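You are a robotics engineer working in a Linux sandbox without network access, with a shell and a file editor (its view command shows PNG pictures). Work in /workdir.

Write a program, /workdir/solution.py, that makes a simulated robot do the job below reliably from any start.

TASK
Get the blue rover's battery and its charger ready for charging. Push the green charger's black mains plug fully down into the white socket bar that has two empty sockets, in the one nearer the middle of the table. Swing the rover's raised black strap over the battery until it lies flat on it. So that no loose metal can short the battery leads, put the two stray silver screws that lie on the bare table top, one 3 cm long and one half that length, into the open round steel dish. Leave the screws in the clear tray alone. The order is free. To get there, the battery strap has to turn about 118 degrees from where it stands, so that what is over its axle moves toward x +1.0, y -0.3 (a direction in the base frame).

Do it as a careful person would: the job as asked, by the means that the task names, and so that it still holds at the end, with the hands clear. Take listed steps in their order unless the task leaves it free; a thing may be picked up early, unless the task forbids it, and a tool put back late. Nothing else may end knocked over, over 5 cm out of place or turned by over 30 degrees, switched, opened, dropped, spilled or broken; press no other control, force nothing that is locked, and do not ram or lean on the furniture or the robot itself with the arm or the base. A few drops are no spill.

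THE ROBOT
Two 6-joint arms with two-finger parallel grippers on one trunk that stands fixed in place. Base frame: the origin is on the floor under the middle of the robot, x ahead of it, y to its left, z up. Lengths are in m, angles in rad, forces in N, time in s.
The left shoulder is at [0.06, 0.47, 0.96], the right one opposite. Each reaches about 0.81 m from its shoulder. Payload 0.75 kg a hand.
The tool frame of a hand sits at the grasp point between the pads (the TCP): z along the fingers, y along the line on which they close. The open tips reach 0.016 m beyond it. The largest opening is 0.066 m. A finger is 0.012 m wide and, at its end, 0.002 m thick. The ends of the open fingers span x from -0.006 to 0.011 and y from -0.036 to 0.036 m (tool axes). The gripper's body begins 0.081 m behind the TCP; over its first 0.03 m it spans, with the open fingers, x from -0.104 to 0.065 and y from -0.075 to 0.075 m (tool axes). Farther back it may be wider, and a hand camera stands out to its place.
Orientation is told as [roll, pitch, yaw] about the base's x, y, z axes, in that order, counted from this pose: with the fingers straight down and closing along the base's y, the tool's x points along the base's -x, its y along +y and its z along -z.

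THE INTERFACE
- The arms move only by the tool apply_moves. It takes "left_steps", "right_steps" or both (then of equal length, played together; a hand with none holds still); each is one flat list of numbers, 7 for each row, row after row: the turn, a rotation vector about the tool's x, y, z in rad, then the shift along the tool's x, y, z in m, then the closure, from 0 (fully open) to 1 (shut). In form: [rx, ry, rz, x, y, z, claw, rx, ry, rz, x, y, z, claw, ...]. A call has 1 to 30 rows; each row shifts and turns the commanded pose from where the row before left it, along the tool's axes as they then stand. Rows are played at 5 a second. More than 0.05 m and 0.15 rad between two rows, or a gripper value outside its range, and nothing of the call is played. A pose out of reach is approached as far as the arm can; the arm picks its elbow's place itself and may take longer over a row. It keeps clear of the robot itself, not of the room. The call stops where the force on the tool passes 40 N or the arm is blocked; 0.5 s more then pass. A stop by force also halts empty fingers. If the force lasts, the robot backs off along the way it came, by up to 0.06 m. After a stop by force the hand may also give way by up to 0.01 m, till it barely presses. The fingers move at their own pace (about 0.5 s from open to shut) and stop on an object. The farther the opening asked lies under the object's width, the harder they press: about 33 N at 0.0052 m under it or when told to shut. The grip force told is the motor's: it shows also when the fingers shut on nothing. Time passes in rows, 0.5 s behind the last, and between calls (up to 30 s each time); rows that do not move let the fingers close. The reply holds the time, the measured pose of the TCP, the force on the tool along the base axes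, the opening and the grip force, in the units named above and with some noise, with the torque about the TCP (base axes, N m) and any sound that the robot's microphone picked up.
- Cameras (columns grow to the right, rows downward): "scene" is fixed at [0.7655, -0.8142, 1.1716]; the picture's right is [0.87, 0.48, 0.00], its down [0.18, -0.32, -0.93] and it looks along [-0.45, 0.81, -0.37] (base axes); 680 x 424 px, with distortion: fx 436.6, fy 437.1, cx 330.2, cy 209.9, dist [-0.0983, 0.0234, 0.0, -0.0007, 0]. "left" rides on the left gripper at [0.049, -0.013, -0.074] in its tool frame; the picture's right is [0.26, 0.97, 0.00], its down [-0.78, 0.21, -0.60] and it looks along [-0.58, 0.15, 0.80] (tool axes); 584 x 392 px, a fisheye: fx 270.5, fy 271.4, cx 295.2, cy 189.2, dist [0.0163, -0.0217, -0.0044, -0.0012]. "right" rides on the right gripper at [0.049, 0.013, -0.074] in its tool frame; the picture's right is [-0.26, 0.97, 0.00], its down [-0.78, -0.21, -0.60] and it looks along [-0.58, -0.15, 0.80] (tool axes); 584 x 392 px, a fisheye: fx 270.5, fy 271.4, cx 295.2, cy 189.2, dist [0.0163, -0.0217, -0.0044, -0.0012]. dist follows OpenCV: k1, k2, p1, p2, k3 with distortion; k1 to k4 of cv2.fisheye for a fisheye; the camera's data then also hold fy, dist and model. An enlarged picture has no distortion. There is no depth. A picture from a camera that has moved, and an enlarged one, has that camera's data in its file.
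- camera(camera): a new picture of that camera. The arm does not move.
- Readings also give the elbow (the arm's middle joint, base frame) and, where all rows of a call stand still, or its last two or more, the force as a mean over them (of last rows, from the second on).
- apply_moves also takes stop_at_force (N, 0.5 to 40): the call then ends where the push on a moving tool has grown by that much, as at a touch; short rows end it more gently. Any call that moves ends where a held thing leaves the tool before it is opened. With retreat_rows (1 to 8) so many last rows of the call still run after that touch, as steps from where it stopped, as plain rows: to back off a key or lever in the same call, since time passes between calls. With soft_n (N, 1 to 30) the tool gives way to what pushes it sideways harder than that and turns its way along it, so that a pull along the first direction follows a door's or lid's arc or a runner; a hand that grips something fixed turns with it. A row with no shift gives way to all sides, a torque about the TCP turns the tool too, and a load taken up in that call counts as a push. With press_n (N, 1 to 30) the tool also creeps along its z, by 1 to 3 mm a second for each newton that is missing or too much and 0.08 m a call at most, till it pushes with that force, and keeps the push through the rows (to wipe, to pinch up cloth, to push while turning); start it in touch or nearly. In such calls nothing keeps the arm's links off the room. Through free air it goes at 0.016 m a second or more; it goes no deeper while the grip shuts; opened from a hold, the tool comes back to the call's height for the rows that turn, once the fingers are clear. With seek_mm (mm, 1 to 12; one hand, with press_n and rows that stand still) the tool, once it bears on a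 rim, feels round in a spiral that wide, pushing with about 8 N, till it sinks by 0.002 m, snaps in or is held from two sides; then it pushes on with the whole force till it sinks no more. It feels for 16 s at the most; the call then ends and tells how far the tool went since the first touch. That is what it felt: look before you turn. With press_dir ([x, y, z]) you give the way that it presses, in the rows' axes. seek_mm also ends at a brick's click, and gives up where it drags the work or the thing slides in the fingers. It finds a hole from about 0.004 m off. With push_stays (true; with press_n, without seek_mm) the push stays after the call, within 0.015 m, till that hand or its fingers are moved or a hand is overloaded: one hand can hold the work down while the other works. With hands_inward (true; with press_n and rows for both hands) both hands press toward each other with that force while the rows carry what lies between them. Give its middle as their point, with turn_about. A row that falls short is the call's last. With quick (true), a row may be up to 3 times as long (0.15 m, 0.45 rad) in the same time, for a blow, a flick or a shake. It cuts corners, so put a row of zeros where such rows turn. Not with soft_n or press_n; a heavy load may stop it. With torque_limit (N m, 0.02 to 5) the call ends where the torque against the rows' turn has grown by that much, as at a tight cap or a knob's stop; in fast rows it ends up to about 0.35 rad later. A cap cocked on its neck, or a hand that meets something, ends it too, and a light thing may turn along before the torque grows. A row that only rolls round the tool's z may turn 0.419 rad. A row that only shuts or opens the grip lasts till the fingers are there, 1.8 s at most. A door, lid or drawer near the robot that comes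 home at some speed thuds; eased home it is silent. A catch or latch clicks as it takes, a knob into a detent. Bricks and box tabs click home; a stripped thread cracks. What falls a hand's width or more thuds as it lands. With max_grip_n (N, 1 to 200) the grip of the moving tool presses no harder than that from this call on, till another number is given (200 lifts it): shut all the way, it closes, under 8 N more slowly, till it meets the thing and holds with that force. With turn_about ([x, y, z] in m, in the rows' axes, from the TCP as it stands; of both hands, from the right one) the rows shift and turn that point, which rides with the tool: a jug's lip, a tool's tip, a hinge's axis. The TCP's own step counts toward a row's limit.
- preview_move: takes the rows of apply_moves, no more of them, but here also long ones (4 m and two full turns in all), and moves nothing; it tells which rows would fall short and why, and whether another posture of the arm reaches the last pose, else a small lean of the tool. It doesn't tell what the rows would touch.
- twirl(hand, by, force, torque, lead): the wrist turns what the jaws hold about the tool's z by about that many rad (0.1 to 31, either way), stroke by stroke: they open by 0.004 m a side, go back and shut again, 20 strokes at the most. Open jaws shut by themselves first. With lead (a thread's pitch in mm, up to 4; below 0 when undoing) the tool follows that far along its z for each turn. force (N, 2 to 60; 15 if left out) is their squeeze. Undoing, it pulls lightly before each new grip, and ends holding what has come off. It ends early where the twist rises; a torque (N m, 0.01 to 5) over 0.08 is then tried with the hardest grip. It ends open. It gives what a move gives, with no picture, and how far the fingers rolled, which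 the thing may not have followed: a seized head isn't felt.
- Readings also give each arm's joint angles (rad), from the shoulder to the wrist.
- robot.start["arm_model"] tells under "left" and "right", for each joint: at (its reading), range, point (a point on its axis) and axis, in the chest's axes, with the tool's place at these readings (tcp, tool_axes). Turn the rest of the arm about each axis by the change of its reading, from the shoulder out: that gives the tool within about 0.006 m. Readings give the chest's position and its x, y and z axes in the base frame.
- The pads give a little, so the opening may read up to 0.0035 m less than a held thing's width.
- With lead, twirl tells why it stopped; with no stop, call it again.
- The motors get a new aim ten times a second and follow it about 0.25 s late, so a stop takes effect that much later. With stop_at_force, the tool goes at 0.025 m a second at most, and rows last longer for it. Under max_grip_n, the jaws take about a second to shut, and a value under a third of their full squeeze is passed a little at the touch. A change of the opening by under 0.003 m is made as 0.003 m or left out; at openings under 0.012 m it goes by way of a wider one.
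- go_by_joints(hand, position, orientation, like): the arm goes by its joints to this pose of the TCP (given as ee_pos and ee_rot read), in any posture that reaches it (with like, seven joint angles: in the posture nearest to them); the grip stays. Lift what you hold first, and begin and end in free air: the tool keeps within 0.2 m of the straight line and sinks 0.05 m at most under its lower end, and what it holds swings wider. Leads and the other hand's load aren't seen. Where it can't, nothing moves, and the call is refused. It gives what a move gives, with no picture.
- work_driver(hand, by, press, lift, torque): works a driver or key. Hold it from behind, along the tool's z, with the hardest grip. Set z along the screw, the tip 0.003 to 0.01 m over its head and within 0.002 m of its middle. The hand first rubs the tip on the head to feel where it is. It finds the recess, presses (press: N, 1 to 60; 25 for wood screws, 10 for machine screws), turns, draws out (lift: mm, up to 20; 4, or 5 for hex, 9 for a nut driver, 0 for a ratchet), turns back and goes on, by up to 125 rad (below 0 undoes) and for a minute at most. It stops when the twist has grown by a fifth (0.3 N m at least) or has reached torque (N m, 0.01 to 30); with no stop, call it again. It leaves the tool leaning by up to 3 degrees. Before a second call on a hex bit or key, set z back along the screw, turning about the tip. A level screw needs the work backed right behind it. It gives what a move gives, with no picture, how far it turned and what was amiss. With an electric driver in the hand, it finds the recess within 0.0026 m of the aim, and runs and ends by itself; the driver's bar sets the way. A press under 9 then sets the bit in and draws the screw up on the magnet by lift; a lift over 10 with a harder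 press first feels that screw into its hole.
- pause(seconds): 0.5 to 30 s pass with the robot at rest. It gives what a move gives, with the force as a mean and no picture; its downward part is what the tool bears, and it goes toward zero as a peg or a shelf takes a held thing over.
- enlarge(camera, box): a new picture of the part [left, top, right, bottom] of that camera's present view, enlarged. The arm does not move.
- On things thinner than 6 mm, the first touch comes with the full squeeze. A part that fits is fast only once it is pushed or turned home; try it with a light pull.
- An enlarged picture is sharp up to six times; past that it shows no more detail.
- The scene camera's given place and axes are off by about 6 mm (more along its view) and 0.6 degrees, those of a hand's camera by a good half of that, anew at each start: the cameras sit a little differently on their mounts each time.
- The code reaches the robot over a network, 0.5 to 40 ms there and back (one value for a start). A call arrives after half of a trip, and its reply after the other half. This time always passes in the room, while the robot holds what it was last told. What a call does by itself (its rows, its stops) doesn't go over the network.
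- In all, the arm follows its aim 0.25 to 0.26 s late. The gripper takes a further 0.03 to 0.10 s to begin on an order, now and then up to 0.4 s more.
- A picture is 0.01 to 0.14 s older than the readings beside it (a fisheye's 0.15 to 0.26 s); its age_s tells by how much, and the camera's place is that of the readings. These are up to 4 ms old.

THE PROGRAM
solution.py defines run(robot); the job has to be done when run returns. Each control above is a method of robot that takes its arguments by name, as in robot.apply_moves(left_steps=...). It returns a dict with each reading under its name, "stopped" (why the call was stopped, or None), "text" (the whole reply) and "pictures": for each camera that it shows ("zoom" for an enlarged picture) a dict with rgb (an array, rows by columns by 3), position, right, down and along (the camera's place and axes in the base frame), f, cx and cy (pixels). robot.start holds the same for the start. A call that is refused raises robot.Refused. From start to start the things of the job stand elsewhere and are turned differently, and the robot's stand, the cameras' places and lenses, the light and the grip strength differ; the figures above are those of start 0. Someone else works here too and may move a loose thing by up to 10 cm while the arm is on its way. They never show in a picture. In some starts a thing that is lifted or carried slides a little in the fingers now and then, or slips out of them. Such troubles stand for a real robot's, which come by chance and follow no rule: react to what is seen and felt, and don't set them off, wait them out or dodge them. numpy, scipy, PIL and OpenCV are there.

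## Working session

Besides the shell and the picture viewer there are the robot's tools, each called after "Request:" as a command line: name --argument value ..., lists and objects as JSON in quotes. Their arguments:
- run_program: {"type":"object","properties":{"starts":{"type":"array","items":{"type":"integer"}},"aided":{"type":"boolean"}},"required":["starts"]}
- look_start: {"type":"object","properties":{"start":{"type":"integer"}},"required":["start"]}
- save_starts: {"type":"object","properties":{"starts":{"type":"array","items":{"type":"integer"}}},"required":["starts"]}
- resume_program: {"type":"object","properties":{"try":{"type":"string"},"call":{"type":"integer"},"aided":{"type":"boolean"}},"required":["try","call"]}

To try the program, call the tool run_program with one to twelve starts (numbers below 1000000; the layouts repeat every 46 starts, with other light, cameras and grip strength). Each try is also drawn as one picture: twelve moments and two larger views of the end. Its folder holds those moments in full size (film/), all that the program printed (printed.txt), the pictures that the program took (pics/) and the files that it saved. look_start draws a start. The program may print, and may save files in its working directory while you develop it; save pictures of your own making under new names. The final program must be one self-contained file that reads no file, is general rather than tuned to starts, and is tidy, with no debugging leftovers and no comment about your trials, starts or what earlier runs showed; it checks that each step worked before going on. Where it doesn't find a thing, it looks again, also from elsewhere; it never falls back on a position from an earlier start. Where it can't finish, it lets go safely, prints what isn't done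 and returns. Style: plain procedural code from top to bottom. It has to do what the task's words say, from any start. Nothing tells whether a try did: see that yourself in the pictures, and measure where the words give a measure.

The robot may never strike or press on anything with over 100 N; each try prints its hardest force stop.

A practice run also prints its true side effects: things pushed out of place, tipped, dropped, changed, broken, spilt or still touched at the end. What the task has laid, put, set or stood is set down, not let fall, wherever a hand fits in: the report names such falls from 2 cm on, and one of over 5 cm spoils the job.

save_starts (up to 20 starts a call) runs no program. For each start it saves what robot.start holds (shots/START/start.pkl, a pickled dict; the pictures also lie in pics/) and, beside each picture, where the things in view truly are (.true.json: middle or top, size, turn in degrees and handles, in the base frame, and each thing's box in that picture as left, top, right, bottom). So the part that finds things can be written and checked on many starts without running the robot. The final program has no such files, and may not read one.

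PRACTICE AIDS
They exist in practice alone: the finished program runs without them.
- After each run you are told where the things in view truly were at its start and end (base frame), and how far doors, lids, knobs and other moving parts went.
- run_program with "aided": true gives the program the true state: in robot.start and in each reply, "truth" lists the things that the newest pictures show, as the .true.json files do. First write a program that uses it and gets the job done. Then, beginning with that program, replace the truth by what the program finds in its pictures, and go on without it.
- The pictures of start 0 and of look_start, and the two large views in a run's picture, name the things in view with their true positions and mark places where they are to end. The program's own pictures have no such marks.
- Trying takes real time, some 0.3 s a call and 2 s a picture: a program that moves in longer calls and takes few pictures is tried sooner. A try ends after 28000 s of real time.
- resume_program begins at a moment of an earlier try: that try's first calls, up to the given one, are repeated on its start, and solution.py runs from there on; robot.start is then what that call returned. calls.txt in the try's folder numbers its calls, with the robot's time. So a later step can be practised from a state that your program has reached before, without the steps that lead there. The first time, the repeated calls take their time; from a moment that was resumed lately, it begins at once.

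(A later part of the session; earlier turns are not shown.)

```bash
cd /workdir && cat src/f_screw.py; cat dev/build.sh dev/strip.py dev/mkres.py
```

```text
# ---------------------------------------------------------------- the screws

def locate_dish(arm, shots, middle):
    """The centre of the dish's rim, from these pictures or else from new ones."""
    for twist_sign in (1, -1, 1):
        dish = find_dish(shots, middle, 0.21)
        if dish is not None:
            return dish
        shots = tour(arm, RIGHT_TOUR, twist_sign)
    raise Trouble("the dish was not found")


def locate_screw(arm, candidates, wanted, dish):
    """Has a close look at one candidate after the other, till one is a screw that is still wanted."""
    while candidates:
        place = candidates.pop(0)
        if within_reach(arm, place) and np.linalg.norm((place - dish)[:2]) > DISH_RADIUS - 0.004:
            shots = close_looks(arm, place, 0.042, 0.19, lean=LOOKING_BACK)
            screw = find_screw(shots, place, 0.014) if len(shots) > 1 else None
            if screw is not None and screw.name in wanted and glints(shots, screw):
                return screw
    return None


def high_edges(socket, dish):
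    """Points along the upper edges of the socket bar, the seated plug and the dish, which the fingers have to miss."""
    steps = np.linspace(-1, 1, 73)[:, None]
    middle_line = socket.centre + socket.row * SOCKET_BAR_HALF[0] * steps
    sides = [middle_line + np.cross(UP, socket.row) * SOCKET_BAR_HALF[1] * side for side in (-1, 1)]
    centre, rot = seated_pose(socket)
    plug = centre + UP * PLUG_HALF[2] - rot[:, 1] * 0.025 * (1 + steps)
    return np.vstack(sides + [plug] + [dish + DISH_RADIUS * along(np.pi * step) for step in steps[:, 0]])


def finger_overlap(tip, rot, width, points):
    """How deep the points reach into the wedge of the fingers at this opening."""
    x, y, z = ((points - tip) @ rot - PAD_MIDDLE).T
    return np.max(np.min([0.008 - 0.3 * z - np.abs(x), width / 2 + 0.004 - 0.45 * z - np.abs(y), -z], axis=0))


def plan_screw(arm, screw, edges, bias):
    """The hand's pose and opening for a screw: as upright as the arm's reach and the things around allow.

    Both fingertips have to get down to the table, so the line on which they close stays nearly level.
    Where the hand must lean, that line lies askew to the screw, which turns as the fingers shut.
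    A screw too short for that is taken by its ends. The pads take in the head, as they can ride up on a bare shank.
    """
    length = SCREWS[screw.name]
    pinched = screw.centre + along(screw.yaw) * (length / 2 - 0.007)
    skews = [(skew, 0.4 * abs(skew - bias) + 0.5 * skew ** 2)
             for skew in np.arange(-10, 11) * 0.1 if abs(skew) < 35 * length]
    skews += [(np.pi / 2, 0.45 - bias)] if length < 0.02 else []
    pitches, rolls, plans = np.arange(-15, 9) * 0.05, np.arange(-3, 4) * 0.08, []
    for (skew, doubt), pitch, roll, flip in product(skews, pitches, rolls, (0, np.pi)):
        rot = turn(UP * (screw.yaw + skew + flip)) @ turn(Y * pitch) @ turn(X * roll) @ FINGERS_DOWN
        low_corner = PAD_MIDDLE + X * np.clip(-0.014 * rot[2, 0], -0.0035, 0.0035)
        tip = pinched - rot @ (low_corner - UP * 0.002)
        width = SCREW_OPENING + min(0.01 * abs(np.tan(skew)), length - 0.003)
        cost = (doubt + abs(pitch) + pitch ** 2 + 1.5 * abs(roll) + 20 * roll ** 2
                + 250 * max(finger_overlap(tip, rot, width, edges), 0) + 0.1 * rot[:, 0] @ along(outward(arm, tip)))
        plans.append((cost, tip, rot, width))
    for _, tip, rot, width in sorted(plans, key=lambda plan: plan[0]):
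        if all(reachable(arm, point, rot) for point in (tip, tip + way_back(rot) * 0.09)):
            DBG('grasp', 'skew %d pitch %d roll %d' % tuple(np.degrees([wrapped(heading_of(rot[:, 1]) - screw.yaw + np.pi / 2, np.pi), *np.arcsin(rot[2, :2])])), 'over', finger_overlap(tip, rot, width, edges), inverse(arm, tip, rot).round(2))
            return tip, rot, width
    raise Trouble(f"the {screw.name} lies out of reach")


def touch_table(arm, tip):
    """Lowers the fingertips in small steps, till they stay behind their aim because they are on the table."""
    rot = forward(arm, arm.aim)[1]
    way = -UP - 0.15 * along(outward(arm, tip))
    corners = PAD_MIDDLE + [[x, y * (opening(arm) / 2 + 0.002), 0] for x in (-0.0055, 0.0055) for y in (-1, 1)]
    tip = tip * [1, 1, 0] + UP * (TABLE - np.min(corners @ rot[2]))
    firm = 0.015 * np.sum((tip - arm.shoulder)[:2] ** 2)
    glide(arm, tip - way * 0.017, step=0.008)
    settle(arm, tries=3)
    for clearance in (0.012, 0.008, 0.005):
        glide(arm, tip - way * clearance, step=0.003)
        STATE(arm, 'over screw')
    for depth in np.arange(-0.002, 0.0141, 0.002):
        before = (pose(arm)[0] - tip)[2]
        free = glide(arm, tip + way * depth, step=0.003, free=False)
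        height = (pose(arm)[0] - tip)[2]
        STATE(arm, 'touch %.1f' % (height * 1000))
        if not free or before - height < 0.0007 and firm - depth < height < 0.003:
            break
    if height > 0.0055:
        raise Trouble("the fingertips did not get down to the table")


def take_screw(arm, screw, tip, rot, width):
    """Sets the fingertips on the table on either side of the screw, after a last look at it, and shuts them."""
    travel(arm, tip + way_back(rot) * 0.045, rot)
    settle(arm, 0.002)
    again = find_screw([zoom(arm, screw.centre, 0.032)], screw.centre, 0.008)
    if again is None or again.name != screw.name or abs(wrapped(again.yaw - screw.yaw, np.pi)) > 0.3:
        raise Trouble(f"the {screw.name} was not where it had been seen")
    tip = tip + (again.centre - screw.centre) / 2
    set_fingers(arm, width)
    touch_table(arm, tip)
    SCENE(arm, tip, screw.name)
    arm.closure = 1.0
    sinking = width / 2 * abs(rot[2, 1])
    glide(arm, forward(arm, arm.aim)[0] - UP * sinking, step=0.001, free=False, rest=4, max_grip_n=14)
    STATE(arm, 'soft')
    set_fingers(arm, 0.0, max_grip_n=200)
    STATE(arm, 'shut %.1f' % ((pose(arm)[0] - tip)[2] * 1000))
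    SCENE(arm, tip, screw.name)
    glide(arm, pose(arm)[0] + UP * 0.006, step=0.003, free=False)
    glide(arm, tip + way_back(rot) * 0.042, step=0.006)
    STATE(arm, 'lifted')
    if not holds_screw(arm):
        raise Trouble(f"the {screw.name} was not gripped")


def holds_screw(arm):
    return arm.closure == 1 and 0.0007 < opening(arm) < 0.017


def carry_screw(arm, tip, rot, step):
    for pace in (1, 0.5):
        free = swing(arm, tip, rot, step * pace)
        if not holds_screw(arm):
            raise Trouble("a screw slipped from the fingers")
        if free:
            return


def pose_in_dish(arm, dish, aside):
    """The most upright pose of the hand low in the dish, so far aside from its middle."""
    out = outward(arm, dish)
    for lean in np.arange(0, 0.8, 0.05):
        rot = leaning(arm, dish, out, lean)
        tip = dish * [1, 1, 0] + along(out + np.pi / 2) * aside + UP * (DISH_FLOOR + 0.009) - rot @ PAD_MIDDLE
        if reachable(arm, tip, rot) and reachable(arm, tip + UP * 0.035, rot):
            return tip, rot
    raise Trouble("the dish stands out of reach")


def put_in_dish(arm, dish, aside):
    """Carries the held screw over the dish, makes sure of the dish, and lets the screw go just over its floor."""
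    for _ in range(3):
        tip, rot = pose_in_dish(arm, dish, aside)
        carry_screw(arm, tip + UP * 0.028, rot, 0.015)
        shot = look(arm)
        KEEP('overdish', shot, dish)
        if find_dish([shot], dish, 0.006, least=0.35) is not None:
            carry_screw(arm, tip, rot, 0.005)
            STATE(arm, 'in dish')
            set_fingers(arm, opening(arm) + 0.009)
            glide(arm, tip + UP * 0.028, step=0.008)
            return
        dish = find_dish([shot], dish, 0.12)
        if dish is None:
            break
    raise Trouble("the dish was not where it had been seen")


def move_screw(arm, screw, socket, dish, aside, bias):
    """One go at a screw, which is laid back if the dish is gone. Tells where it last was, and if it was carried."""
    carried = False
    try:
        tip, rot, width = plan_screw(arm, screw, high_edges(socket, dish), bias)
        take_screw(arm, screw, tip, rot, width)
        carried = True
        put_in_dish(arm, dish, aside)
    except Trouble as trouble:
        DBG('TROUBLE', trouble)
        if holds_screw(arm):
            swing(arm, tip + UP * 0.04, rot, 0.015)
            glide(arm, tip + UP * 0.004, step=0.005, free=False)
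    last_place = pose(arm)[0] if carried else screw.centre
    let_go(arm)
    return last_place, carried


def look_into_dish(arm, dish):
    """Where the dish stands now, and how much of its floor is covered."""
    shots = close_looks(arm, dish - UP * 0.008, 0.06, 0.2, AROUND[:2])
    seen = find_dish(shots, dish, 0.015, least=0.55)
    if seen is None:
        seen = locate_dish(arm, tour(arm, circle(dish)), dish)
        shots = close_looks(arm, seen - UP * 0.008, 0.06, 0.2, AROUND[:2])
    KEEP('indish', shots, seen)
    DBG('filled', filled_area(shots, seen) * 1e6)
    return seen, filled_area(shots, seen)


def clear_screws(arm, socket):
    """Searches the table for the screws and moves one after the other, till both show in the dish."""
    wanted, candidates, dish = set(SCREWS), [], np.array([0.58, -0.24, DISH_RIM])
    tours = failures = covered = 0
    while wanted and failures < 12:
        screw = locate_screw(arm, candidates, wanted, dish)
        if screw is None:
            if tours == 4:
                break
            shots = tour(arm, RIGHT_TOUR, (-1) ** tours, enlarged=True)
            dish = locate_dish(arm, shots, dish)
            candidates = screw_candidates(shots)[:10]
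            KEEP('tiles', shots, dish)
            tours += 1
            continue
        aside = 0.008 if len(wanted) == 2 else -0.008
        last_place, carried = move_screw(arm, screw, socket, dish, aside, (0, 0, 0.4, -0.4)[failures % 4])
        if carried:
            before, (dish, covered) = covered, look_into_dish(arm, dish)
            if covered > before + SCREW_AREA:
                wanted.remove(screw.name)
                continue
        failures += 1
        shots = tour(arm, circle(last_place), enlarged=True)
        nearby = screw_candidates(shots)[:4] + [screw.centre]
        candidates = sorted(nearby, key=lambda place: np.linalg.norm(place - last_place)) + candidates
    if wanted:
        raise Trouble(" and ".join(f"the {name}" for name in sorted(wanted)) + " did not show in the dish")
cd /workdir && cat src/a_core.py src/b_calib.py src/c_find.py src/d_strap.py $(ls src/e_*.py src/f_*.py 2>/dev/null) src/${1:-z_main}.py dev/wrap.py > solution.py && python3 -m py_compile solution.py
"""Builds the final solution.py: the sources without the logging lines."""
import re,ast,subprocess
src=''.join(open(f'/workdir/src/{p}.py').read() for p in ('a_core','b_calib','c_find','d_strap','e_plug','f_screw','z_main'))
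lines=[l for l in src.splitlines() if not re.match(r'\s*(DBG|KEEP|LEADLOG|STATE|SCENE)\(|\s*arm\.dbg =',l)]
out=re.sub(r'\n{4,}','\n\n\n','\n'.join(lines)).rstrip()+'\n'
tree=ast.parse(out)
defined={n.name for n in tree.body if isinstance(n,(ast.FunctionDef,ast.ClassDef))}
for n in tree.body:
    if isinstance(n,ast.Assign):
        defined|={x.id for t in n.targets for x in ast.walk(t) if isinstance(x,ast.Name)}
used={x.id for x in ast.walk(tree) if isinstance(x,ast.Name) and isinstance(x.ctx,ast.Load)}
print('unused:',defined-used-{'run'},'lines',out.count('\n'),'longest',max(map(len,lines)))
for f in tree.body:
    if isinstance(f,ast.FunctionDef):
        st={x.id for x in ast.walk(f) if isinstance(x,ast.Name) and isinstance(x.ctx,ast.Store)}|{a.arg for a in f.args.args}
        ld={x.id for x in ast.walk(f) if isinstance(x,ast.Name) and isinstance(x.ctx,ast.Load)}
        if st-ld-{'_'}: print(f.name,'unused locals',st-ld-{'_'})
assert not re.search(r'DBG|KEEP|LEADLOG|STATE\(|SCENE|truth|open\(',out)
open('/workdir/clean.py','w').write(out)
"""mkres.py TRY body.py : builds solution.py that restores the right arm's calibration of that try"""
import sys,pickle,numpy as np,os
start,log,truth,kept,lead=pickle.load(open(f'/workdir/runs/{sys.argv[1]}/calls.pkl','rb'))
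_,_,shots,arm,socket=[k for k in kept if k[0]=='tour'][0]
r=lambda a:'np.array(%r)'%np.array(a).tolist()
src=open('/workdir/src/z_main.py').read().split('def run(')[0]+f'''
def restored(robot):
    start = robot.start
    arm = SimpleNamespace(robot=robot, name="right", side=1, reply=start, closure=0.0, offset={r(arm.offset)},
                          heading=np.ones(6), extra_lead={r(arm.extra_lead)}, in_step=False, heard="")
    arm.shoulder = {r(arm.shoulder)}
    arm.mount = {r(arm.mount[0])}, {r(arm.mount[1])}
    arm.sent = read_pose(arm)
    arm.aim = joints(arm)
    arm.closure = 1.0 if start["right_gripper_force"] > 5 else max(1 - opening(arm) / FULL_OPENING, 0.0)
    pictures = start.setdefault("pictures", {{}})
    for name in ("right", "scene"):
        pictures[name] = robot.camera(camera=name)["pictures"][name]
    return arm, SimpleNamespace(centre={r(socket.centre)}, row={r(socket.row)})
'''+open(sys.argv[2]).read()
open('/workdir/src/z_res.py','w').write(src)
os.system('sh /workdir/dev/build.sh z_res')
```

```bash
cd /workdir && cat dev/wrap.py dev/show.sh dev/summ.py dev/mont.py; sed -n 1,200p src/d_strap.py | grep -n -A22 -E "^def (tour|close_looks|circle|within_reach|let_go|park|calibrated_tour)" | head -120; grep -n -E "RIGHT_TOUR|AROUND" src/*.py | head
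```

```text
_inner_run = run
_KEPT = []
_LOUD = ('TROUBLE',)
def DBG(*a):
    line = ' '.join(str(np.round(v, 4) if isinstance(v, (np.ndarray, float, np.floating)) else v) for v in a)
    open('dbg.txt', 'a').write('%d %s\n' % (len(CALLS), line))
    if a[0] in _LOUD: print(len(CALLS), line)
def STATE(arm, tag):
    tip, rot = pose(arm)
    DBG(tag, 'tip', (tip * 1000).round(1), 'err', ((tip - forward(arm, arm.aim)[0]) * 1000).round(1), 'F', arm.reply[arm.name + '_wrist_force'], 'w', opening(arm), arm.reply['stopped'])
def SCENE(arm, point, name):
    if 'truth' not in arm.robot.start: return
    p = arm.robot.start['pictures']['scene']
    l = (point - p['position']) @ picture_axes(p)
    u, v = l[:2] / l[2] * p['f'] + [p['cx'], p['cy']]
    v = min(v - 15, 380)
    arm.robot.enlarge(camera='scene', box=[int(u - 60), int(v - 40), int(u + 60), int(v + 40)])
    t = TRUTH.get(name)
    if t: DBG('   true', name, t['centre'], t['yaw'], t['tilt'])
def KEEP(tag, *a):
    import copy
    def strip(v):
        if isinstance(v, SimpleNamespace) and hasattr(v, 'robot'):
            return SimpleNamespace(**{k: copy.deepcopy(x) for k, x in vars(v).items() if k not in ('robot', 'reply')})
        return v
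    _KEPT.append((tag, len(CALLS), *map(strip, a)))
_LEAD = []
def LEADLOG(arm, driven, free):
    _LEAD.append((arm.name, len(CALLS), arm.aim.copy(), arm.heading.copy(), driven.copy(), lead(arm, arm.aim), joints(arm), arm.offset.copy(), free))
def run(robot):
    import pickle
    np.set_printoptions(suppress=True, linewidth=200)
    log = []
    class Tap:
        start = robot.start
        Refused = robot.Refused
        truth = {t['name']: t for t in robot.start.get('truth', [])}
        def __getattr__(self, name):
            def call(**k):
                r = getattr(robot, name)(**k)
                for t in r.get('truth', []) or []: Tap.truth[t['name']] = t
                log.append((name, k, {a: b for a, b in r.items() if a != 'pictures'}))
                return r
            return call
    global CALLS, TRUTH
    CALLS = log
    TRUTH = Tap.truth
    try:
        _inner_run(Tap())
    finally:
        pickle.dump((robot.start, log, Tap.truth, _KEPT, _LEAD), open('calls.pkl', 'wb'))
# compact view of a run's log:  show.sh DIR [pattern to drop]
sed -E 's/ None$//; s/ tip \[[^]]*\]//; s/ +/ /g' /workdir/runs/$1/dbg.txt | grep -vE "${2:-^$}" | cut -c1-130
import json,glob,pickle
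for s in range(30):
    th={}
    for c in ['scene','left','right']:
        for t in json.load(open(f'shots/{s}/pics/000_{c}.true.json'))['things']:
            th.setdefault(t['name'],t)
    d=pickle.load(open(f'shots/{s}/start.pkl','rb'))
    o=f'{s:2d} '
    for n in ['battery charger plug','socket','long screw','short screw','steel parts dish']:
        t=th.get(n)
        o+= f"{n.split()[-1][:4] if 'screw' not in n else n[:4]} "+(f"{t['centre']} y{t['yaw']:.0f} t{t['tilt']} | " if t else 'None | ')
    t=th.get('battery strap')
    print(o)
    if t: print('     strap',t['pivot'],t['axis'],t['now'],t['handles'], 'start', th.get('start button',{}).get('centre'), 'L',d['left_ee_pos'],'R',d['right_ee_pos'], d['chest position'], d['scene']['position'] if 'scene' in d else d['pictures']['scene']['position'])
import sys
from PIL import Image, ImageDraw
def mont(out,files,cols=2,scale=1.0):
    ims=[Image.open(f).convert('RGB') for f in files]
    if scale!=1: ims=[i.resize((int(i.width*scale),int(i.height*scale)),Image.LANCZOS) for i in ims]
    w=max(i.width for i in ims);h=max(i.height for i in ims)
    rows=(len(ims)+cols-1)//cols
    m=Image.new('RGB',(w*cols,h*rows))
    d=ImageDraw.Draw(m)
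    for k,i in enumerate(ims):
        m.paste(i,(w*(k%cols),h*(k//cols)))
        d.text((w*(k%cols)+2,h*(k//cols)+2),'/'.join(files[k].split('/')[-3::2]),fill=(0,255,0))
    m.save(out)
if __name__=='__main__':
    mont(sys.argv[1],sys.argv[4:],int(sys.argv[2]),float(sys.argv[3]))
17:def tour(arm, places, twist_sign=1, enlarged=False):
18-    """Pictures of these places in turn."""
19-    shots, lean = [], LOOKING_BACK if enlarged else UPRIGHT
20-    for *point, twist, sideways in places:
21-        goal = stance(arm, np.array(point), 0.29, twist * twist_sign, sideways * twist_sign, lean)
22-        if goal is not None:
23-            travel(arm, *goal)
24-            shots.append(zoom(arm, np.array(point), 0.145) if enlarged else look(arm))
25-    return shots
26-
27-
28:def circle(point):
29-    """A short tour round one place."""
30-    return [(*point[:2], TABLE, twist, 0.7 * sideways) for twist, sideways in AROUND]
31-
32-
33:def calibrated_tour(arm, places):
34-    """Tours the bench until the arm is calibrated, and returns the pictures."""
35-    shots = []
36-    for twist_sign in (1, -1):
37-        shots += tour(arm, places, twist_sign)
38-        if calibrate(arm, shots, np.mean(places, axis=0)[:3] + UP * 0.01):
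39-            return [place_camera(arm, shot) for shot in shots]
40-    raise Trouble(f"the {arm.name} hand's pictures do not fit together")
41-
42-
43:def close_looks(arm, point, radius, distance, angles=AROUND, lean=UPRIGHT):
44-    """Enlarged pictures of a place from several sides."""
45-    shots = []
46-    for twist, sideways in angles:
47-        goal = (stance(arm, point, distance, twist, sideways, lean)
48-                or stance(arm, point, distance + 0.06, twist, sideways, lean))
49-        if goal is not None:
50-            travel(arm, *goal)
51-            shots.append(zoom(arm, point, radius))
52-    return shots
53-
54-
55:def within_reach(arm, point):
56-    return 0.25 < np.linalg.norm((point - arm.shoulder)[:2]) < FARTHEST
57-
58-
59:def let_go(arm):
60-    """Opens the fingers enough to free what they hold, and wide once they are up."""
61-    if arm.closure == 1 and opening(arm) > 0.0005:
62-        set_fingers(arm, opening(arm) + 0.012)
63-    rise(arm)
64-    if arm.closure > 0:
65-        set_fingers(arm, FULL_OPENING)
66-
67-
68:def park(arm):
69-    """Takes the hand aside, clear of the bench's things and of the other arm."""
70-    let_go(arm)
71-    tip, rot = forward(arm, arm.aim)
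72-    swing(arm, tip + way_back(rot) * max(0.93 - tip[2], 0.0), rot)
73-    travel(arm, np.array([0.33, -0.45 * arm.side, 1.03]), FINGERS_DOWN)
74-
75-
76-# ---------------------------------------------------------------- the strap
77-
78-def upright_enough(arm, points, yaw):
79-    """The most upright hand at this yaw that reaches all these points."""
80-    for lean in np.arange(0.25, 0.9, 0.05):
81-        rot = leaning(arm, points[0], yaw, lean)
82-        if all(reachable(arm, point, rot) for point in points):
83-            return rot
84-    raise Trouble("the strap is out of reach")
85-
86-
87-def push_strap(arm, hinge, across, depth):
88-    """Comes down behind the strap, sweeps it over with the fingertips and presses it flat. Tells how low they got."""
89-    behind = hinge - across * 0.052 + UP * 0.033
90-    arc = [hinge + 0.033 * (across * np.cos(angle) + UP * np.sin(angle)) for angle in np.radians([90, 65, 40, 20])]
src/d_strap.py:9:RIGHT_TOUR = [(0.42, -0.10, 0.74, 0.0, 0.25), (0.42, -0.26, 0.74, -1.0, -0.2), (0.42, -0.42, 0.74, 0.2, 0.3),
src/d_strap.py:14:AROUND = [(0.0, 0.0), (0.5, 0.45), (-0.5, -0.45)]
src/d_strap.py:30:    return [(*point[:2], TABLE, twist, 0.7 * sideways) for twist, sideways in AROUND]
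src/d_strap.py:43:def close_looks(arm, point, radius, distance, angles=AROUND, lean=UPRIGHT):
src/e_plug.py:32:        shots += tour(arm, RIGHT_TOUR, twist_sign, enlarged=True)
src/e_plug.py:218:            shots = tour(arm, RIGHT_TOUR, (-1) ** attempt)
src/f_screw.py:11:        shots = tour(arm, RIGHT_TOUR, twist_sign)
src/f_screw.py:182:    shots = close_looks(arm, dish - UP * 0.008, 0.06, 0.2, AROUND[:2])
src/f_screw.py:186:        shots = close_looks(arm, seen - UP * 0.008, 0.06, 0.2, AROUND[:2])
src/f_screw.py:201:            shots = tour(arm, RIGHT_TOUR, (-1) ** tours, enlarged=True)
```

```bash
cd /workdir && sh dev/build.sh && md5sum solution.py
```

```text
b09c0dc6fbbb52157142cd80ebebfc79  solution.py
```

Request:
run_program --starts '[37,39,30]' --aided true

```text
start 37: the program ran to its end; ended at 636 s after 399 calls; force stops 0; side effects: none; picture: runs/027_start37/film.png
truly, at the start (base frame, m): battery charger plug middle [0.555, -0.385, 0.761], turned -107.0 degrees; socket middle [0.352, -0.36, 0.768], turned 90.0 degrees; battery strap middle [0.472, 0.209, 0.88], turned to 120.0 degrees (shut -3.0, open 170.0); long screw middle [0.551, -0.168, 0.742], turned -97.0 degrees; steel parts dish middle [0.588, -0.284, 0.752], turned 51.0 degrees; short screw middle [0.436, -0.51, 0.742], turned -175.0 degrees; motor nut middle [0.417, 0.186, 0.827], turned 75.0 degrees; motor nut middle [0.441, 0.178, 0.827], turned 75.0 degrees; balance wire middle [0.45, 0.071, 0.798]; balance wire middle [0.453, 0.069, 0.799]; balance wire middle [0.456, 0.068, 0.798]; balance wire middle [0.458, 0.068, 0.798]; balance board middle [0.34, 0.005, 0.744], turned 90.0 degrees; slotted wall panel middle [0.407, 0.283, 0.849], turned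 75.0 degrees; battery power lead middle [0.484, 0.042, 0.799]; drive wheel middle [0.393, 0.208, 0.778], turned to 0.0 degrees (shut 0.0, open 360.0)
truly, at the end (base frame, m): battery charger plug middle [0.352, -0.36, 0.782], turned 90.0 degrees; socket middle [0.352, -0.36, 0.768], turned 90.0 degrees; battery strap middle [0.518, 0.196, 0.852], turned to -0.4 degrees (shut -3.0, open 170.0); long screw middle [0.576, -0.281, 0.749], turned -160.0 degrees; steel parts dish middle [0.588, -0.284, 0.752], turned 51.0 degrees; short screw middle [0.588, -0.292, 0.749], turned -162.0 degrees; slotted wall panel middle [0.407, 0.282, 0.849], turned 76.0 degrees; organiser lid middle [0.525, 0.573, 0.818], turned to 91.0 degrees (shut 0.0, open 92.0); battery charger cord middle [0.419, -0.306, 0.759]; motor nut middle [0.426, 0.213, 0.827], turned 76.0 degrees; motor nut middle [0.418, 0.185, 0.827], turned 76.0 degrees; rover battery middle [0.517, 0.217, 0.839], turned 76.0 degrees; rover chassis middle [0.559, 0.347, 0.805], turned 76.0 degrees; controller module middle [0.594, 0.288, 0.849], turned 76.0 degrees; motor nut middle [0.442, 0.177, 0.827], turned 76.0 degrees; drive wheel middle [0.394, 0.206, 0.778], turned to 0.0 degrees (shut 0.0, open 360.0)
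truly, parts that move: battery strap turns from -3 (shut) to 170 (open) degrees: 120 at the start, -0.4 to 120 on the way, -0.4 at the end; drive wheel turns from 0 (shut) to 360 (open) degrees: 0 at the start, 0 to 0 on the way, 0 at the end; reverse switch slides from 0 (shut) to 3 (open) mm: 0 at the start, 0 to 0 on the way, 0 at the end; organiser lid turns from 0 (shut) to 92 (open) degrees: 91 at the start, 91 to 91 on the way, 91 at the end; drive wheel turns from 0 (shut) to 360 (open) degrees: 0 at the start, 0 to 0 on the way, 0 at the end; drive wheel turns from 0 (shut) to 360 (open) degrees: 0 at the start, 0 to 0 on the way, 0 at the end; charge current dial turns from 0 (shut) to 180 (open) degrees: 0 at the start, 0 to 0 on the way, 0 at the end; drive wheel turns from 0 (shut) to 360 (open) degrees: 0 at the start, 0 to 0 on the way, 0 at the end

start 39: the program ran to its end; ended at 848 s after 612 calls; force stops 7, the hardest at 48 N; side effects: none; picture: runs/027_start39/film.png
truly, at the start (base frame, m): battery charger plug middle [0.505, -0.269, 0.761], turned -68.0 degrees; socket middle [0.352, -0.31, 0.768], turned 90.0 degrees; battery strap middle [0.472, 0.259, 0.88], turned to 120.0 degrees (shut -3.0, open 170.0); long screw middle [0.574, -0.111, 0.742], turned -131.0 degrees; steel parts dish middle [0.59, -0.25, 0.752], turned 90.0 degrees; short screw middle [0.518, -0.348, 0.742], turned 36.0 degrees; balance wire middle [0.45, 0.121, 0.798]; balance wire middle [0.453, 0.119, 0.799]; balance wire middle [0.456, 0.118, 0.798]; balance wire middle [0.458, 0.118, 0.798]; battery power lead middle [0.484, 0.092, 0.799]; start button middle [0.407, -0.038, 0.788], slid to -0.0 (shut 0.0, open 0.002); battery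 return lead middle [0.495, 0.09, 0.796]; balance board middle [0.34, 0.055, 0.744], turned 90.0 degrees; balance board lead middle [0.344, 0.011, 0.746]; charger mode switch middle [0.407, -0.08, 0.789], slid to 0.0 (shut 0.0, open 0.01)
truly, at the end (base frame, m): battery charger plug middle [0.352, -0.31, 0.784], turned 90.0 degrees; socket middle [0.352, -0.31, 0.768], turned 90.0 degrees; battery strap middle [0.519, 0.245, 0.852], turned to -0.4 degrees (shut -3.0, open 170.0); long screw middle [0.581, -0.262, 0.749], turned -159.0 degrees; steel parts dish middle [0.59, -0.25, 0.752], turned 90.0 degrees; short screw middle [0.584, -0.244, 0.749], turned 29.0 degrees; slotted wall panel middle [0.408, 0.331, 0.849], turned 76.0 degrees; motor nut middle [0.419, 0.234, 0.827], turned 76.0 degrees; battery charger cord middle [0.391, -0.257, 0.78]; motor nut middle [0.444, 0.226, 0.827], turned 76.0 degrees; rover battery middle [0.518, 0.266, 0.839], turned 76.0 degrees; drive wheel middle [0.395, 0.255, 0.778], turned to 0.0 degrees (shut 0.0, open 360.0); rover chassis middle [0.56, 0.396, 0.805], turned 76.0 degrees; organiser lid middle [0.525, 0.623, 0.818], turned to 91.0 degrees (shut 0.0, open 92.0); controller module middle [0.595, 0.338, 0.849], turned 76.0 degrees; timber stand middle [0.524, 0.28, 0.776], turned 76.0 degrees
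truly, parts that move: battery strap turns from -3 (shut) to 170 (open) degrees: 120 at the start, -0.4 to 120 on the way, -0.4 at the end; start button slides from 0 (shut) to 2 (open) mm: -0 at the start, -0 to -0 on the way, -0 at the end; charger mode switch slides from 0 (shut) to 10 (open) mm: 0 at the start, 0 to 0 on the way, 0 at the end; drive wheel turns from 0 (shut) to 360 (open) degrees: 0 at the start, 0 to 0 on the way, 0 at the end; organiser lid turns from 0 (shut) to 92 (open) degrees: 91 at the start, 91 to 91 on the way, 91 at the end; drive wheel turns from 0 (shut) to 360 (open) degrees: 0 at the start, 0 to 0 on the way, 0 at the end; drive wheel turns from 0 (shut) to 360 (open) degrees: 0 at the start, 0 to 0 on the way, 0 at the end; drive wheel turns from 0 (shut) to 360 (open) degrees: 0 at the start, 0 to 0 on the way, 0 at the end
183 TROUBLE the plug did not go fully home
331 TROUBLE the plug did not go fully home

start 30: the program ran to its end; ended at 511 s after 342 calls; force stops 0; side effects: none; picture: runs/027_start30/film.png
truly, at the start (base frame, m): battery charger plug middle [0.469, -0.31, 0.761], turned 90.0 degrees; socket middle [0.352, -0.36, 0.768], turned 90.0 degrees; battery strap middle [0.472, 0.209, 0.88], turned to 120.0 degrees (shut -3.0, open 170.0); long screw middle [0.514, -0.149, 0.742], turned -83.0 degrees; steel parts dish middle [0.56, -0.265, 0.752], turned -88.0 degrees; short screw middle [0.511, -0.349, 0.742], turned 165.0 degrees; balance wire middle [0.45, 0.071, 0.798]; balance wire middle [0.453, 0.069, 0.799]; balance wire middle [0.456, 0.068, 0.798]; balance wire middle [0.458, 0.068, 0.798]; slotted wall panel middle [0.407, 0.283, 0.849], turned 75.0 degrees; drive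 wheel middle [0.393, 0.208, 0.778], turned to 0.0 degrees (shut 0.0, open 360.0); battery power lead middle [0.484, 0.042, 0.799]; balance board middle [0.34, 0.005, 0.744], turned 90.0 degrees; charge current dial middle [0.408, -0.171, 0.793], turned to 0.0 degrees (shut 0.0, open 180.0); battery charger cord middle [0.468, -0.286, 0.752]
truly, at the end (base frame, m): battery charger plug middle [0.352, -0.36, 0.782], turned 90.0 degrees; socket middle [0.352, -0.36, 0.768], turned 90.0 degrees; battery strap middle [0.519, 0.195, 0.852], turned to -0.4 degrees (shut -3.0, open 170.0); long screw middle [0.572, -0.334, 0.749], turned -164.0 degrees; steel parts dish middle [0.582, -0.321, 0.752], turned -90.0 degrees; short screw middle [0.575, -0.31, 0.749], turned -161.0 degrees; slotted wall panel middle [0.408, 0.281, 0.849], turned 76.0 degrees; battery charger cord middle [0.407, -0.307, 0.771]; organiser lid middle [0.525, 0.573, 0.818], turned to 91.0 degrees (shut 0.0, open 92.0); motor nut middle [0.427, 0.212, 0.827], turned 76.0 degrees; motor nut middle [0.452, 0.207, 0.827], turned 76.0 degrees; terminal block middle [0.452, 0.602, 0.75], turned 33.0 degrees; motor nut middle [0.419, 0.184, 0.827], turned 76.0 degrees; rover battery middle [0.518, 0.216, 0.839], turned 76.0 degrees; rover chassis middle [0.56, 0.346, 0.805], turned 76.0 degrees; terminal block middle [0.442, 0.634, 0.75], turned 45.0 degrees
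truly, parts that move: battery strap turns from -3 (shut) to 170 (open) degrees: 120 at the start, -0.4 to 120 on the way, -0.4 at the end; drive wheel turns from 0 (shut) to 360 (open) degrees: 0 at the start, 0 to 0 on the way, 0 at the end; charge current dial turns from 0 (shut) to 180 (open) degrees: 0 at the start, 0 to 0 on the way, 0 at the end; start button slides from 0 (shut) to 2 (open) mm: -0 at the start, -0 to -0 on the way, -0 at the end; organiser lid turns from 0 (shut) to 92 (open) degrees: 91 at the start, 91 to 91 on the way, 91 at the end; charger mode switch slides from 0 (shut) to 10 (open) mm: 0 at the start, 0 to 0 on the way, 0 at the end; main switch slides from 0 (shut) to 10 (open) mm: 0 at the start, 0 to 0 on the way, 0 at the end; kitchen scale tare button slides from 0 (shut) to 2 (open) mm: -0 at the start, -0 to -0 on the way, -0 at the end
```

```bash
cd /workdir && cp dev/clean_v1.py solution.py; sh dev/show.sh 027_start39 '^[0-9]+ (over|touch|screw|dish)' | sed -n 1,130p
```

```text
31 level left -0.003
45 strap height 0.0061
54 strap green [0. 0. 0.]
89 sockets 7 7 7
98 level right 0.0002
107 plug [ 0.5013 -0.268 0.7705] [-67.7 -1.2 1.3] 1.0
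107 plug [ 0.5012 -0.268 0.7706] [-67.9 -1.2 1.1] 1.0
107 plug grasp [ 0.44 0.69 1.48 -0.03 0.95 0.07] [ 0.51 0.26 2.18 0. 0.69 -2.63]
114 refit [ 0.2 -0.1 -1. ] [ 0.1 0.1 -0.1] 0.95
123 refit [ 0.1 0.1 -0.4] [-0.9 0. -0.2] 0.65
129 above err [-0.7 0.4 -0.2] F [3.9, 1.1, 5.8] w 0.0352
130 in 10.8 err [-0.7 0.4 1.8] F [1.1, 1.7, 11.7] w 0.0352
131 push 4.7 err [0.6 1.1 6.7] F [-0.6, 1.1, 21.4] w 0.0352
132 push 4.3 err [1.1 1.2 7.8] F [-2.9, -0.2, 25.8] w 0.0352
133 push 3.9 err [1.5 1.4 8.9] F [-4.4, -1.9, 28.4] w 0.0352
146 push 4.2 err [2.7 0.8 6.2] F [1.7, 0.1, 23.4] w 0.0122
147 push 4.1 err [3.1 1. 7.6] F [0.1, -1.2, 25.4] w 0.0122
148 push 3.7 err [3.5 1.2 8.7] F [2.1, 0.1, 27.4] w 0.0122
149 push 3.1 err [4. 1.3 9.6] F [2.3, 0.3, 31.7] w 0.0122
150 push 2.7 err [ 4. 1.4 10.7] F [1.6, -0.3, 36.9] w 0.0122
161 push 3.6 err [ 0.6 -0.2 5.6] F [-0.1, 0.2, 23.9] w 0.0118
162 push 3.3 err [0.9 0. 6.8] F [-1.7, -1.6, 30.0] w 0.0118
163 push 3.2 err [1.3 0.3 8.2] F [-2.3, -1.2, 30.2] w 0.0118
164 push 2.7 err [1.8 0.5 9.2] F [-2.0, -1.2, 34.4] w 0.0118
165 push 2.3 err [ 2.4 0.8 10.3] F [-2.6, -2.8, 37.5] w 0.0118
176 push 4.3 err [ 1.6 -1.2 6.3] F [-0.3, 0.6, 23.5] w 0.0118
177 push 3.9 err [ 2. -0.9 7.4] F [1.7, -0.1, 25.0] w 0.0118
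178 push 3.8 err [ 2.5 -0.7 8.8] F [-4.5, -2.5, 27.9] w 0.0118
179 push 3.3 err [ 3.4 -0.7 9.8] F [-0.5, -2.5, 33.2] w 0.0118
180 push 2.9 err [ 3.5 -0.7 10.9] F [-3.5, -2.8, 37.2] w 0.0118
181 push 2.7 err [ 4. -0.3 12.2] F [-1.3, -2.9, 38.6] w 0.0118
182 stop stopped in row 1 (right hand): the force on the tool passed its limit at 42 N (the readings are from after the
182 push 2.9 err [0. 0. 0.] F [-3.7, -0.9, 5.6] w 0.0118 stopped in row 1 (right hand): the force on the tool passed its limit at 
183 TROUBLE the plug did not go fully home
213 plug [ 0.3478 -0.3102 0.7972] [92.2 -0.5 -2.2] 0.9333
213 plug [ 0.3479 -0.31 0.7978] [90.4 -4.1 0.5] 0.95
219 push 4.3 err [1.7 2.2 6.3] F [-0.7, 1.6, 23.0] w 0.0118
220 push 4.2 err [2.2 2.5 7.7] F [0.3, 0.2, 24.8] w 0.0118
221 push 3.5 err [2.9 2.8 8.5] F [0.9, 1.8, 26.0] w 0.0118
222 push 2.8 err [3. 3. 9.3] F [2.7, 1.3, 29.9] w 0.0118
223 push 2.6 err [ 3.9 3.3 10.6] F [1.7, -0.4, 34.7] w 0.0118
234 push 4.3 err [2.5 3. 6.3] F [0.1, 0.4, 23.1] w 0.0122
235 push 3.8 err [3. 3.1 7.3] F [1.0, 0.5, 25.1] w 0.0122
236 push 3.3 err [3.7 3.6 8.3] F [-0.8, 1.3, 28.8] w 0.0122
237 push 2.8 err [3.8 3.6 9.3] F [0.6, 0.1, 31.5] w 0.0122
238 push 2.8 err [ 4.3 3.6 10.8] F [-0.4, 1.5, 33.4] w 0.0122
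239 push 2.6 err [ 4.8 3.9 12.1] F [-2.6, -0.5, 37.7] w 0.0122
246 push 3.8 err [1.5 1.4 5.8] F [-1.0, -0.3, 21.1] w 0.0115
247 push 3.7 err [2.2 1.8 7.2] F [-2.7, -3.0, 26.9] w 0.0115
248 push 3.7 err [2.8 2. 8.7] F [-0.6, -1.1, 29.2] w 0.0115
249 push 3.4 err [3.3 2.2 9.9] F [-0.6, -0.6, 31.3] w 0.0115
250 push 2.9 err [ 3.8 2.4 10.9] F [1.3, -0.2, 34.6] w 0.0115
251 push 2.6 err [ 4.3 2.5 12.1] F [-0.2, -1.4, 38.2] w 0.0115
252 stop stopped in row 1 (right hand): the force on the tool passed its limit at 45 N (the readings are from after the
252 push 2.9 err [0. 0. 0.] F [-3.5, -1.9, 6.5] w 0.0118 stopped in row 1 (right hand): the force on the tool passed its limit at 
256 plug grasp [0.46 0.25 2.19 0.11 0.69 0.37] [0.5 0.27 2.17 0. 0.7 0.5 ]
263 refit [-0.7 -0.1 -2. ] [-0.2 0.3 -0.2] 0.95
275 refit [-0.1 0.5 -0.6] [-0.5 0.2 0.1] 0.7
281 above err [-0.4 -0.6 1.2] F [-0.1, 3.2, 2.8] w 0.0352
282 in 10.2 err [0.1 0.8 1.2] F [-0.2, 0.1, 12.6] w 0.0352
283 push 4.0 err [1.3 1.1 6. ] F [-1.1, 0.6, 22.0] w 0.0352
284 push 3.5 err [1.8 1.2 7. ] F [-2.1, 0.1, 25.9] w 0.0352
285 push 2.8 err [2.5 1.6 7.8] F [-2.5, -1.2, 28.9] w 0.0352
296 push 3.9 err [ 1.3 -0.5 5.9] F [1.6, -2.1, 21.9] w 0.0122
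297 push 3.5 err [ 1.8 -0.3 7. ] F [3.3, 0.7, 24.2] w 0.0122
298 push 3.3 err [ 2.3 -0. 8.3] F [1.4, -2.3, 27.6] w 0.0122
299 push 3.1 err [2.8 0.3 9.6] F [-0.3, -3.4, 30.7] w 0.0122
300 push 3.0 err [ 3.7 0.5 11. ] F [-2.7, -3.2, 33.5] w 0.0122
307 push 3.1 err [0.8 0.1 5.1] F [1.9, 1.9, 23.4] w 0.0118
308 push 2.5 err [1.2 0.5 6. ] F [1.9, 1.2, 28.3] w 0.0118
309 push 2.3 err [1.6 0.7 7.3] F [0.7, 0.6, 31.7] w 0.0118
310 push 2.1 err [2.1 0.9 8.6] F [-1.4, -1.2, 34.7] w 0.0118
311 stop stopped in row 1 (right hand): the force on the tool passed its limit at 40 N (the readings are from after the
311 push 2.0 err [0. 0. 0.] F [-2.8, -1.4, 4.8] w 0.0115 stopped in row 1 (right hand): the force on the tool passed its limit at 
323 push 2.0 err [2.4 1.9 4. ] F [5.9, 2.2, 19.0] w 0.0115
324 push 1.9 err [3. 2.3 5.4] F [5.2, 1.9, 22.7] w 0.0115
325 push 1.9 err [3.5 2.6 6.9] F [4.3, 1.4, 25.8] w 0.0115
326 push 1.8 err [3.4 2.8 8.3] F [2.8, 0.0, 29.9] w 0.0115
327 push 1.7 err [3.8 3.1 9.7] F [1.9, 0.4, 33.3] w 0.0115
328 push 1.7 err [ 4.1 3.3 11.2] F [3.6, -0.4, 34.7] w 0.0115
329 push 1.7 err [ 4.5 3.5 12.7] F [2.1, -0.7, 37.0] w 0.0115
330 stop stopped in row 1 (right hand): the force on the tool passed its limit at 46 N (the readings are from after the
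330 push 2.4 err [0. 0. 0.] F [-4.6, -1.7, 4.5] w 0.0115 stopped in row 1 (right hand): the force on the tool passed its limit at 
331 TROUBLE the plug did not go fully home
361 plug [ 0.348 -0.3103 0.7948] [91.9 -3.6 -2.6] 0.9
361 plug [ 0.3481 -0.3102 0.795 ] [91.2 -4. -1.4] 0.9333
366 push 2.2 err [0.6 0.9 4.2] F [2.6, 0.8, 19.5] w 0.0115
367 push 2.0 err [1.2 1.2 5.5] F [4.3, 1.2, 21.7] w 0.0115
368 push 1.9 err [1.7 1.6 6.9] F [2.7, 2.1, 25.7] w 0.0115
369 push 1.8 err [2.2 1.8 8.3] F [1.8, 0.8, 29.4] w 0.0115
370 push 1.7 err [2.5 2.2 9.7] F [3.7, -0.6, 34.6] w 0.0115
376 push 2.2 err [-0.2 0.7 4.2] F [4.1, 1.3, 22.1] w 0.0115
377 push 2.1 err [0.1 1.1 5.6] F [2.3, -0.6, 24.9] w 0.0115
378 push 1.9 err [0.7 1.4 6.9] F [0.3, -0.1, 27.3] w 0.0115
379 push 1.9 err [1.1 1.6 8.4] F [0.6, 0.6, 33.3] w 0.0115
380 push 1.8 err [1.5 1.9 9.8] F [-1.1, 0.4, 36.6] w 0.0115
381 push 1.1 err [ 2. 2.4 10.6] F [-2.8, -2.5, 37.6] w 0.0115
391 push 2.1 err [1.3 1.5 4.1] F [2.2, -1.0, 22.0] w 0.0112
392 push 2.1 err [1.9 1.9 5.6] F [0.8, -2.2, 23.8] w 0.0112
393 push 2.0 err [2.4 2.2 7. ] F [-1.6, -2.2, 26.4] w 0.0112
394 push 1.9 err [3.1 2.6 8.4] F [1.1, -1.8, 28.8] w 0.0112
395 push 1.8 err [3.1 2.9 9.8] F [-1.9, -3.2, 33.1] w 0.0112
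396 push 1.8 err [ 3.3 3.1 11.3] F [-0.1, -2.6, 37.6] w 0.0112
397 stop stopped in row 1 (right hand): the force on the tool passed its limit at 48 N (the readings are from after the
397 push 3.7 err [0. 0. 0.] F [-2.6, -0.4, 5.6] w 0.0115 stopped in row 1 (right hand): the force on the tool passed its limit at 
401 plug grasp [0.47 0.24 2.21 0.09 0.64 0.38] [0.5 0.27 2.17 0. 0.7 0.5 ]
408 refit [-0.1 0.1 0. ] [-0. 0.4 -0.4] 0.9
418 refit [-0. -0. -0.1] [-0.3 0.3 -0.2] 0.7
424 above err [-1.2 0.7 0.5] F [12.2, 7.9, -6.0] w 0.0355
425 in 10.8 err [0.7 1.3 1.8] F [3.2, 1.8, 12.4] w 0.0355
426 push 3.8 err [2. 1.2 5.8] F [4.9, 0.8, 20.4] w 0.0352
427 push 3.0 err [2.3 1.2 6.5] F [3.0, 0.6, 25.0] w 0.0352
428 push 2.8 err [2.7 1.3 7.8] F [2.4, 0.4, 26.8] w 0.0352
429 push 2.7 err [3.1 1.6 9.2] F [-2.3, -2.8, 30.5] w 0.0352
439 push 4.2 err [ 1.5 -0.9 6.2] F [0.4, -0.8, 21.7] w 0.0128
440 push 3.7 err [ 2. -0.7 7.2] F [1.4, -0.2, 23.9] w 0.0128
441 push 3.4 err [ 2.5 -0.8 8.4] F [0.7, 0.0, 26.7] w 0.0128
442 push 3.0 err [ 2.9 -0.4 9.5] F [1.1, -0.6, 30.9] w 0.0128
443 push 2.7 err [ 3.3 -0.2 10.7] F [-0.4, -0.9, 33.1] w 0.0128
454 push 3.0 err [ 0.5 -0.1 5. ] F [2.9, 2.7, 22.0] w 0.0122
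455 push 2.9 err [0.9 0.2 6.4] F [3.1, 1.7, 25.0] w 0.0122
456 push 2.4 err [1.4 0.3 7.4] F [1.6, 0.3, 27.9] w 0.0122
457 push 2.0 err [1.7 0.5 8.5] F [2.6, 0.8, 30.8] w 0.0122
458 push 1.4 err [1.2 0.5 9.4] F [-1.5, -1.8, 34.7] w 0.0122
459 push 1.3 err [ 1.6 0.6 10.8] F [0.0, 1.3, 34.2] w 0.0122
460 stop stopped in row 1 (right hand): the force on the tool passed its limit at 45 N (the readings are from after the
460 push 1.7 err [0. 0. 0.] F [-2.5, -1.4, 5.0] w 0.0122 stopped in row 1 (right hand): the force on the tool passed its limit at 
472 push 2.0 err [ 1.3 -0.5 4. ] F [3.4, 2.5, 21.5] w 0.0118
473 push 1.8 err [ 1.9 -0.3 5.3] F [2.2, 0.8, 23.8] w 0.0118
474 push 1.8 err [2.5 0. 6.8] F [3.1, 1.1, 27.2] w 0.0118
```

View /workdir/runs/027_start39/film.png

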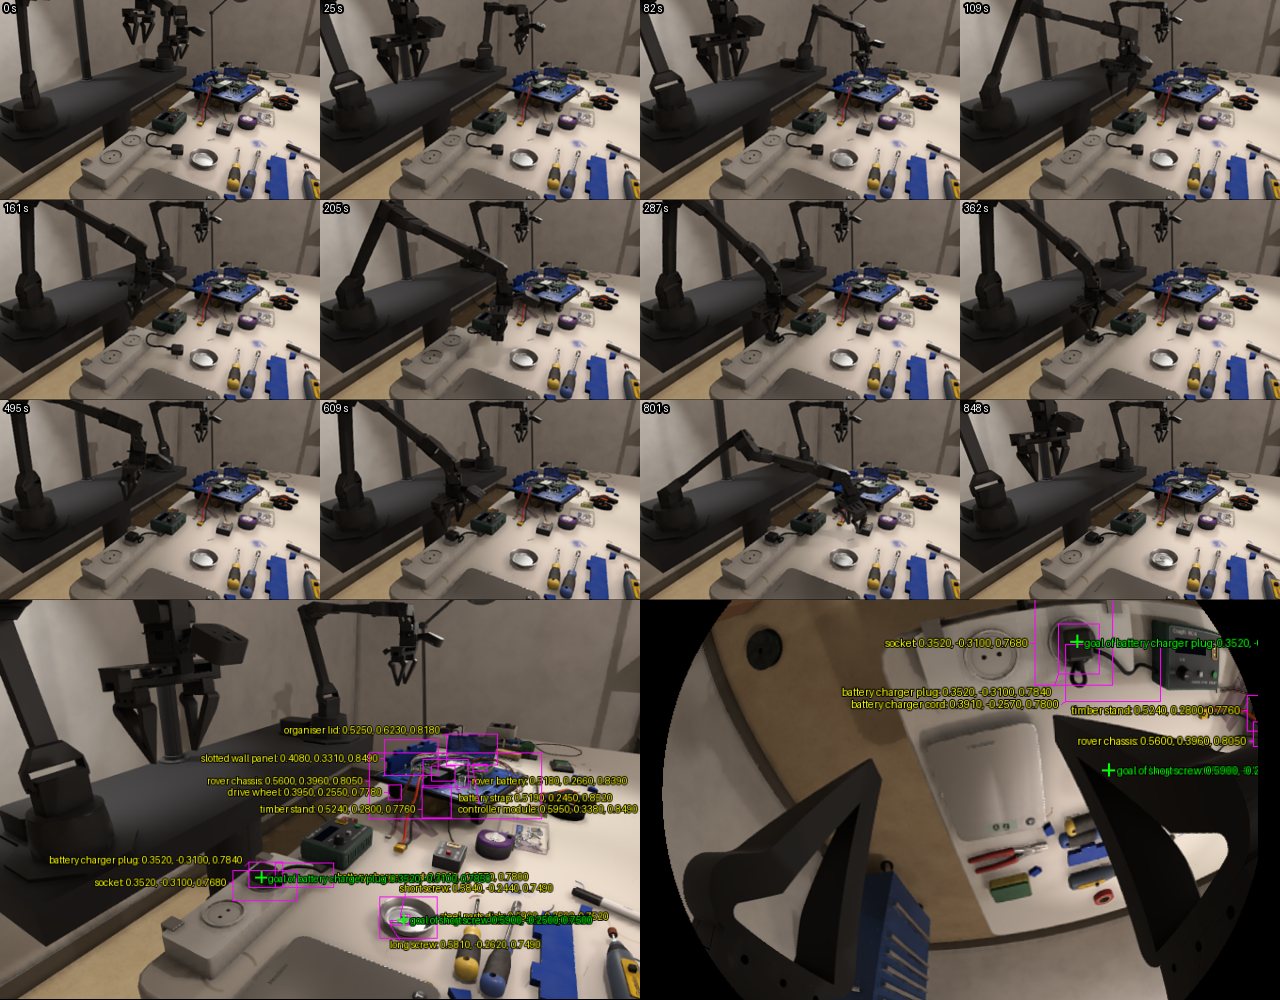

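```bash
cd /workdir && ls runs/027_start39/pics | grep -v json | tr '\n' ' '
```

```text
000_left.png 000_right.png 000_scene.png 008_left.png 011_left.png 016_left.png 019_left.png 023_left.png 027_left.png 030_left.png 034_left.png 037_left.png 059_zoom.png 062_zoom.png 066_zoom.png 072_right.png 076_right.png 080_right.png 083_right.png 087_right.png 090_right.png 094_right.png 097_right.png 101_right.png 104_right.png 108_right.png 112_zoom.png 115_zoom.png 119_zoom.png 122_zoom.png 126_zoom.png 129_zoom.png 137_zoom.png 148_zoom.png 219_zoom.png 223_zoom.png 226_zoom.png 229_right.png 232_right.png 236_right.png 239_zoom.png 242_zoom.png 245_zoom.png 298_zoom.png 311_zoom.png 376_zoom.png 379_zoom.png 382_zoom.png 386_right.png 389_right.png 392_right.png 395_zoom.png 398_zoom.png 402_zoom.png 450_zoom.png 461_zoom.png 531_zoom.png 534_zoom.png 538_zoom.png 541_zoom.png 544_zoom.png 547_zoom.png 550_zoom.png 553_zoom.png 556_zoom.png 559_zoom.png 562_zoom.png 566_zoom.png 569_zoom.png 572_zoom.png 576_zoom.png 590_zoom.png 593_zoom.png 599_right.png 607_zoom.png 610_zoom.png 613_zoom.png 616_zoom.png 619_zoom.png 625_zoom.png 640_zoom.png 643_zoom.png 648_right.png 656_zoom.png 660_zoom.png 
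```

```bash
cd /workdir && P=runs/027_start39/pics; python3 dev/mont.py dev/a.png 3 0.7 $P/122_zoom.png $P/137_zoom.png $P/148_zoom.png $P/239_zoom.png $P/242_zoom.png $P/245_zoom.png $P/298_zoom.png $P/311_zoom.png $P/223_zoom.png; python3 -c "
from PIL import Image; print(Image.open('dev/a.png').size)"
```

```text
(1224, 1224)
```

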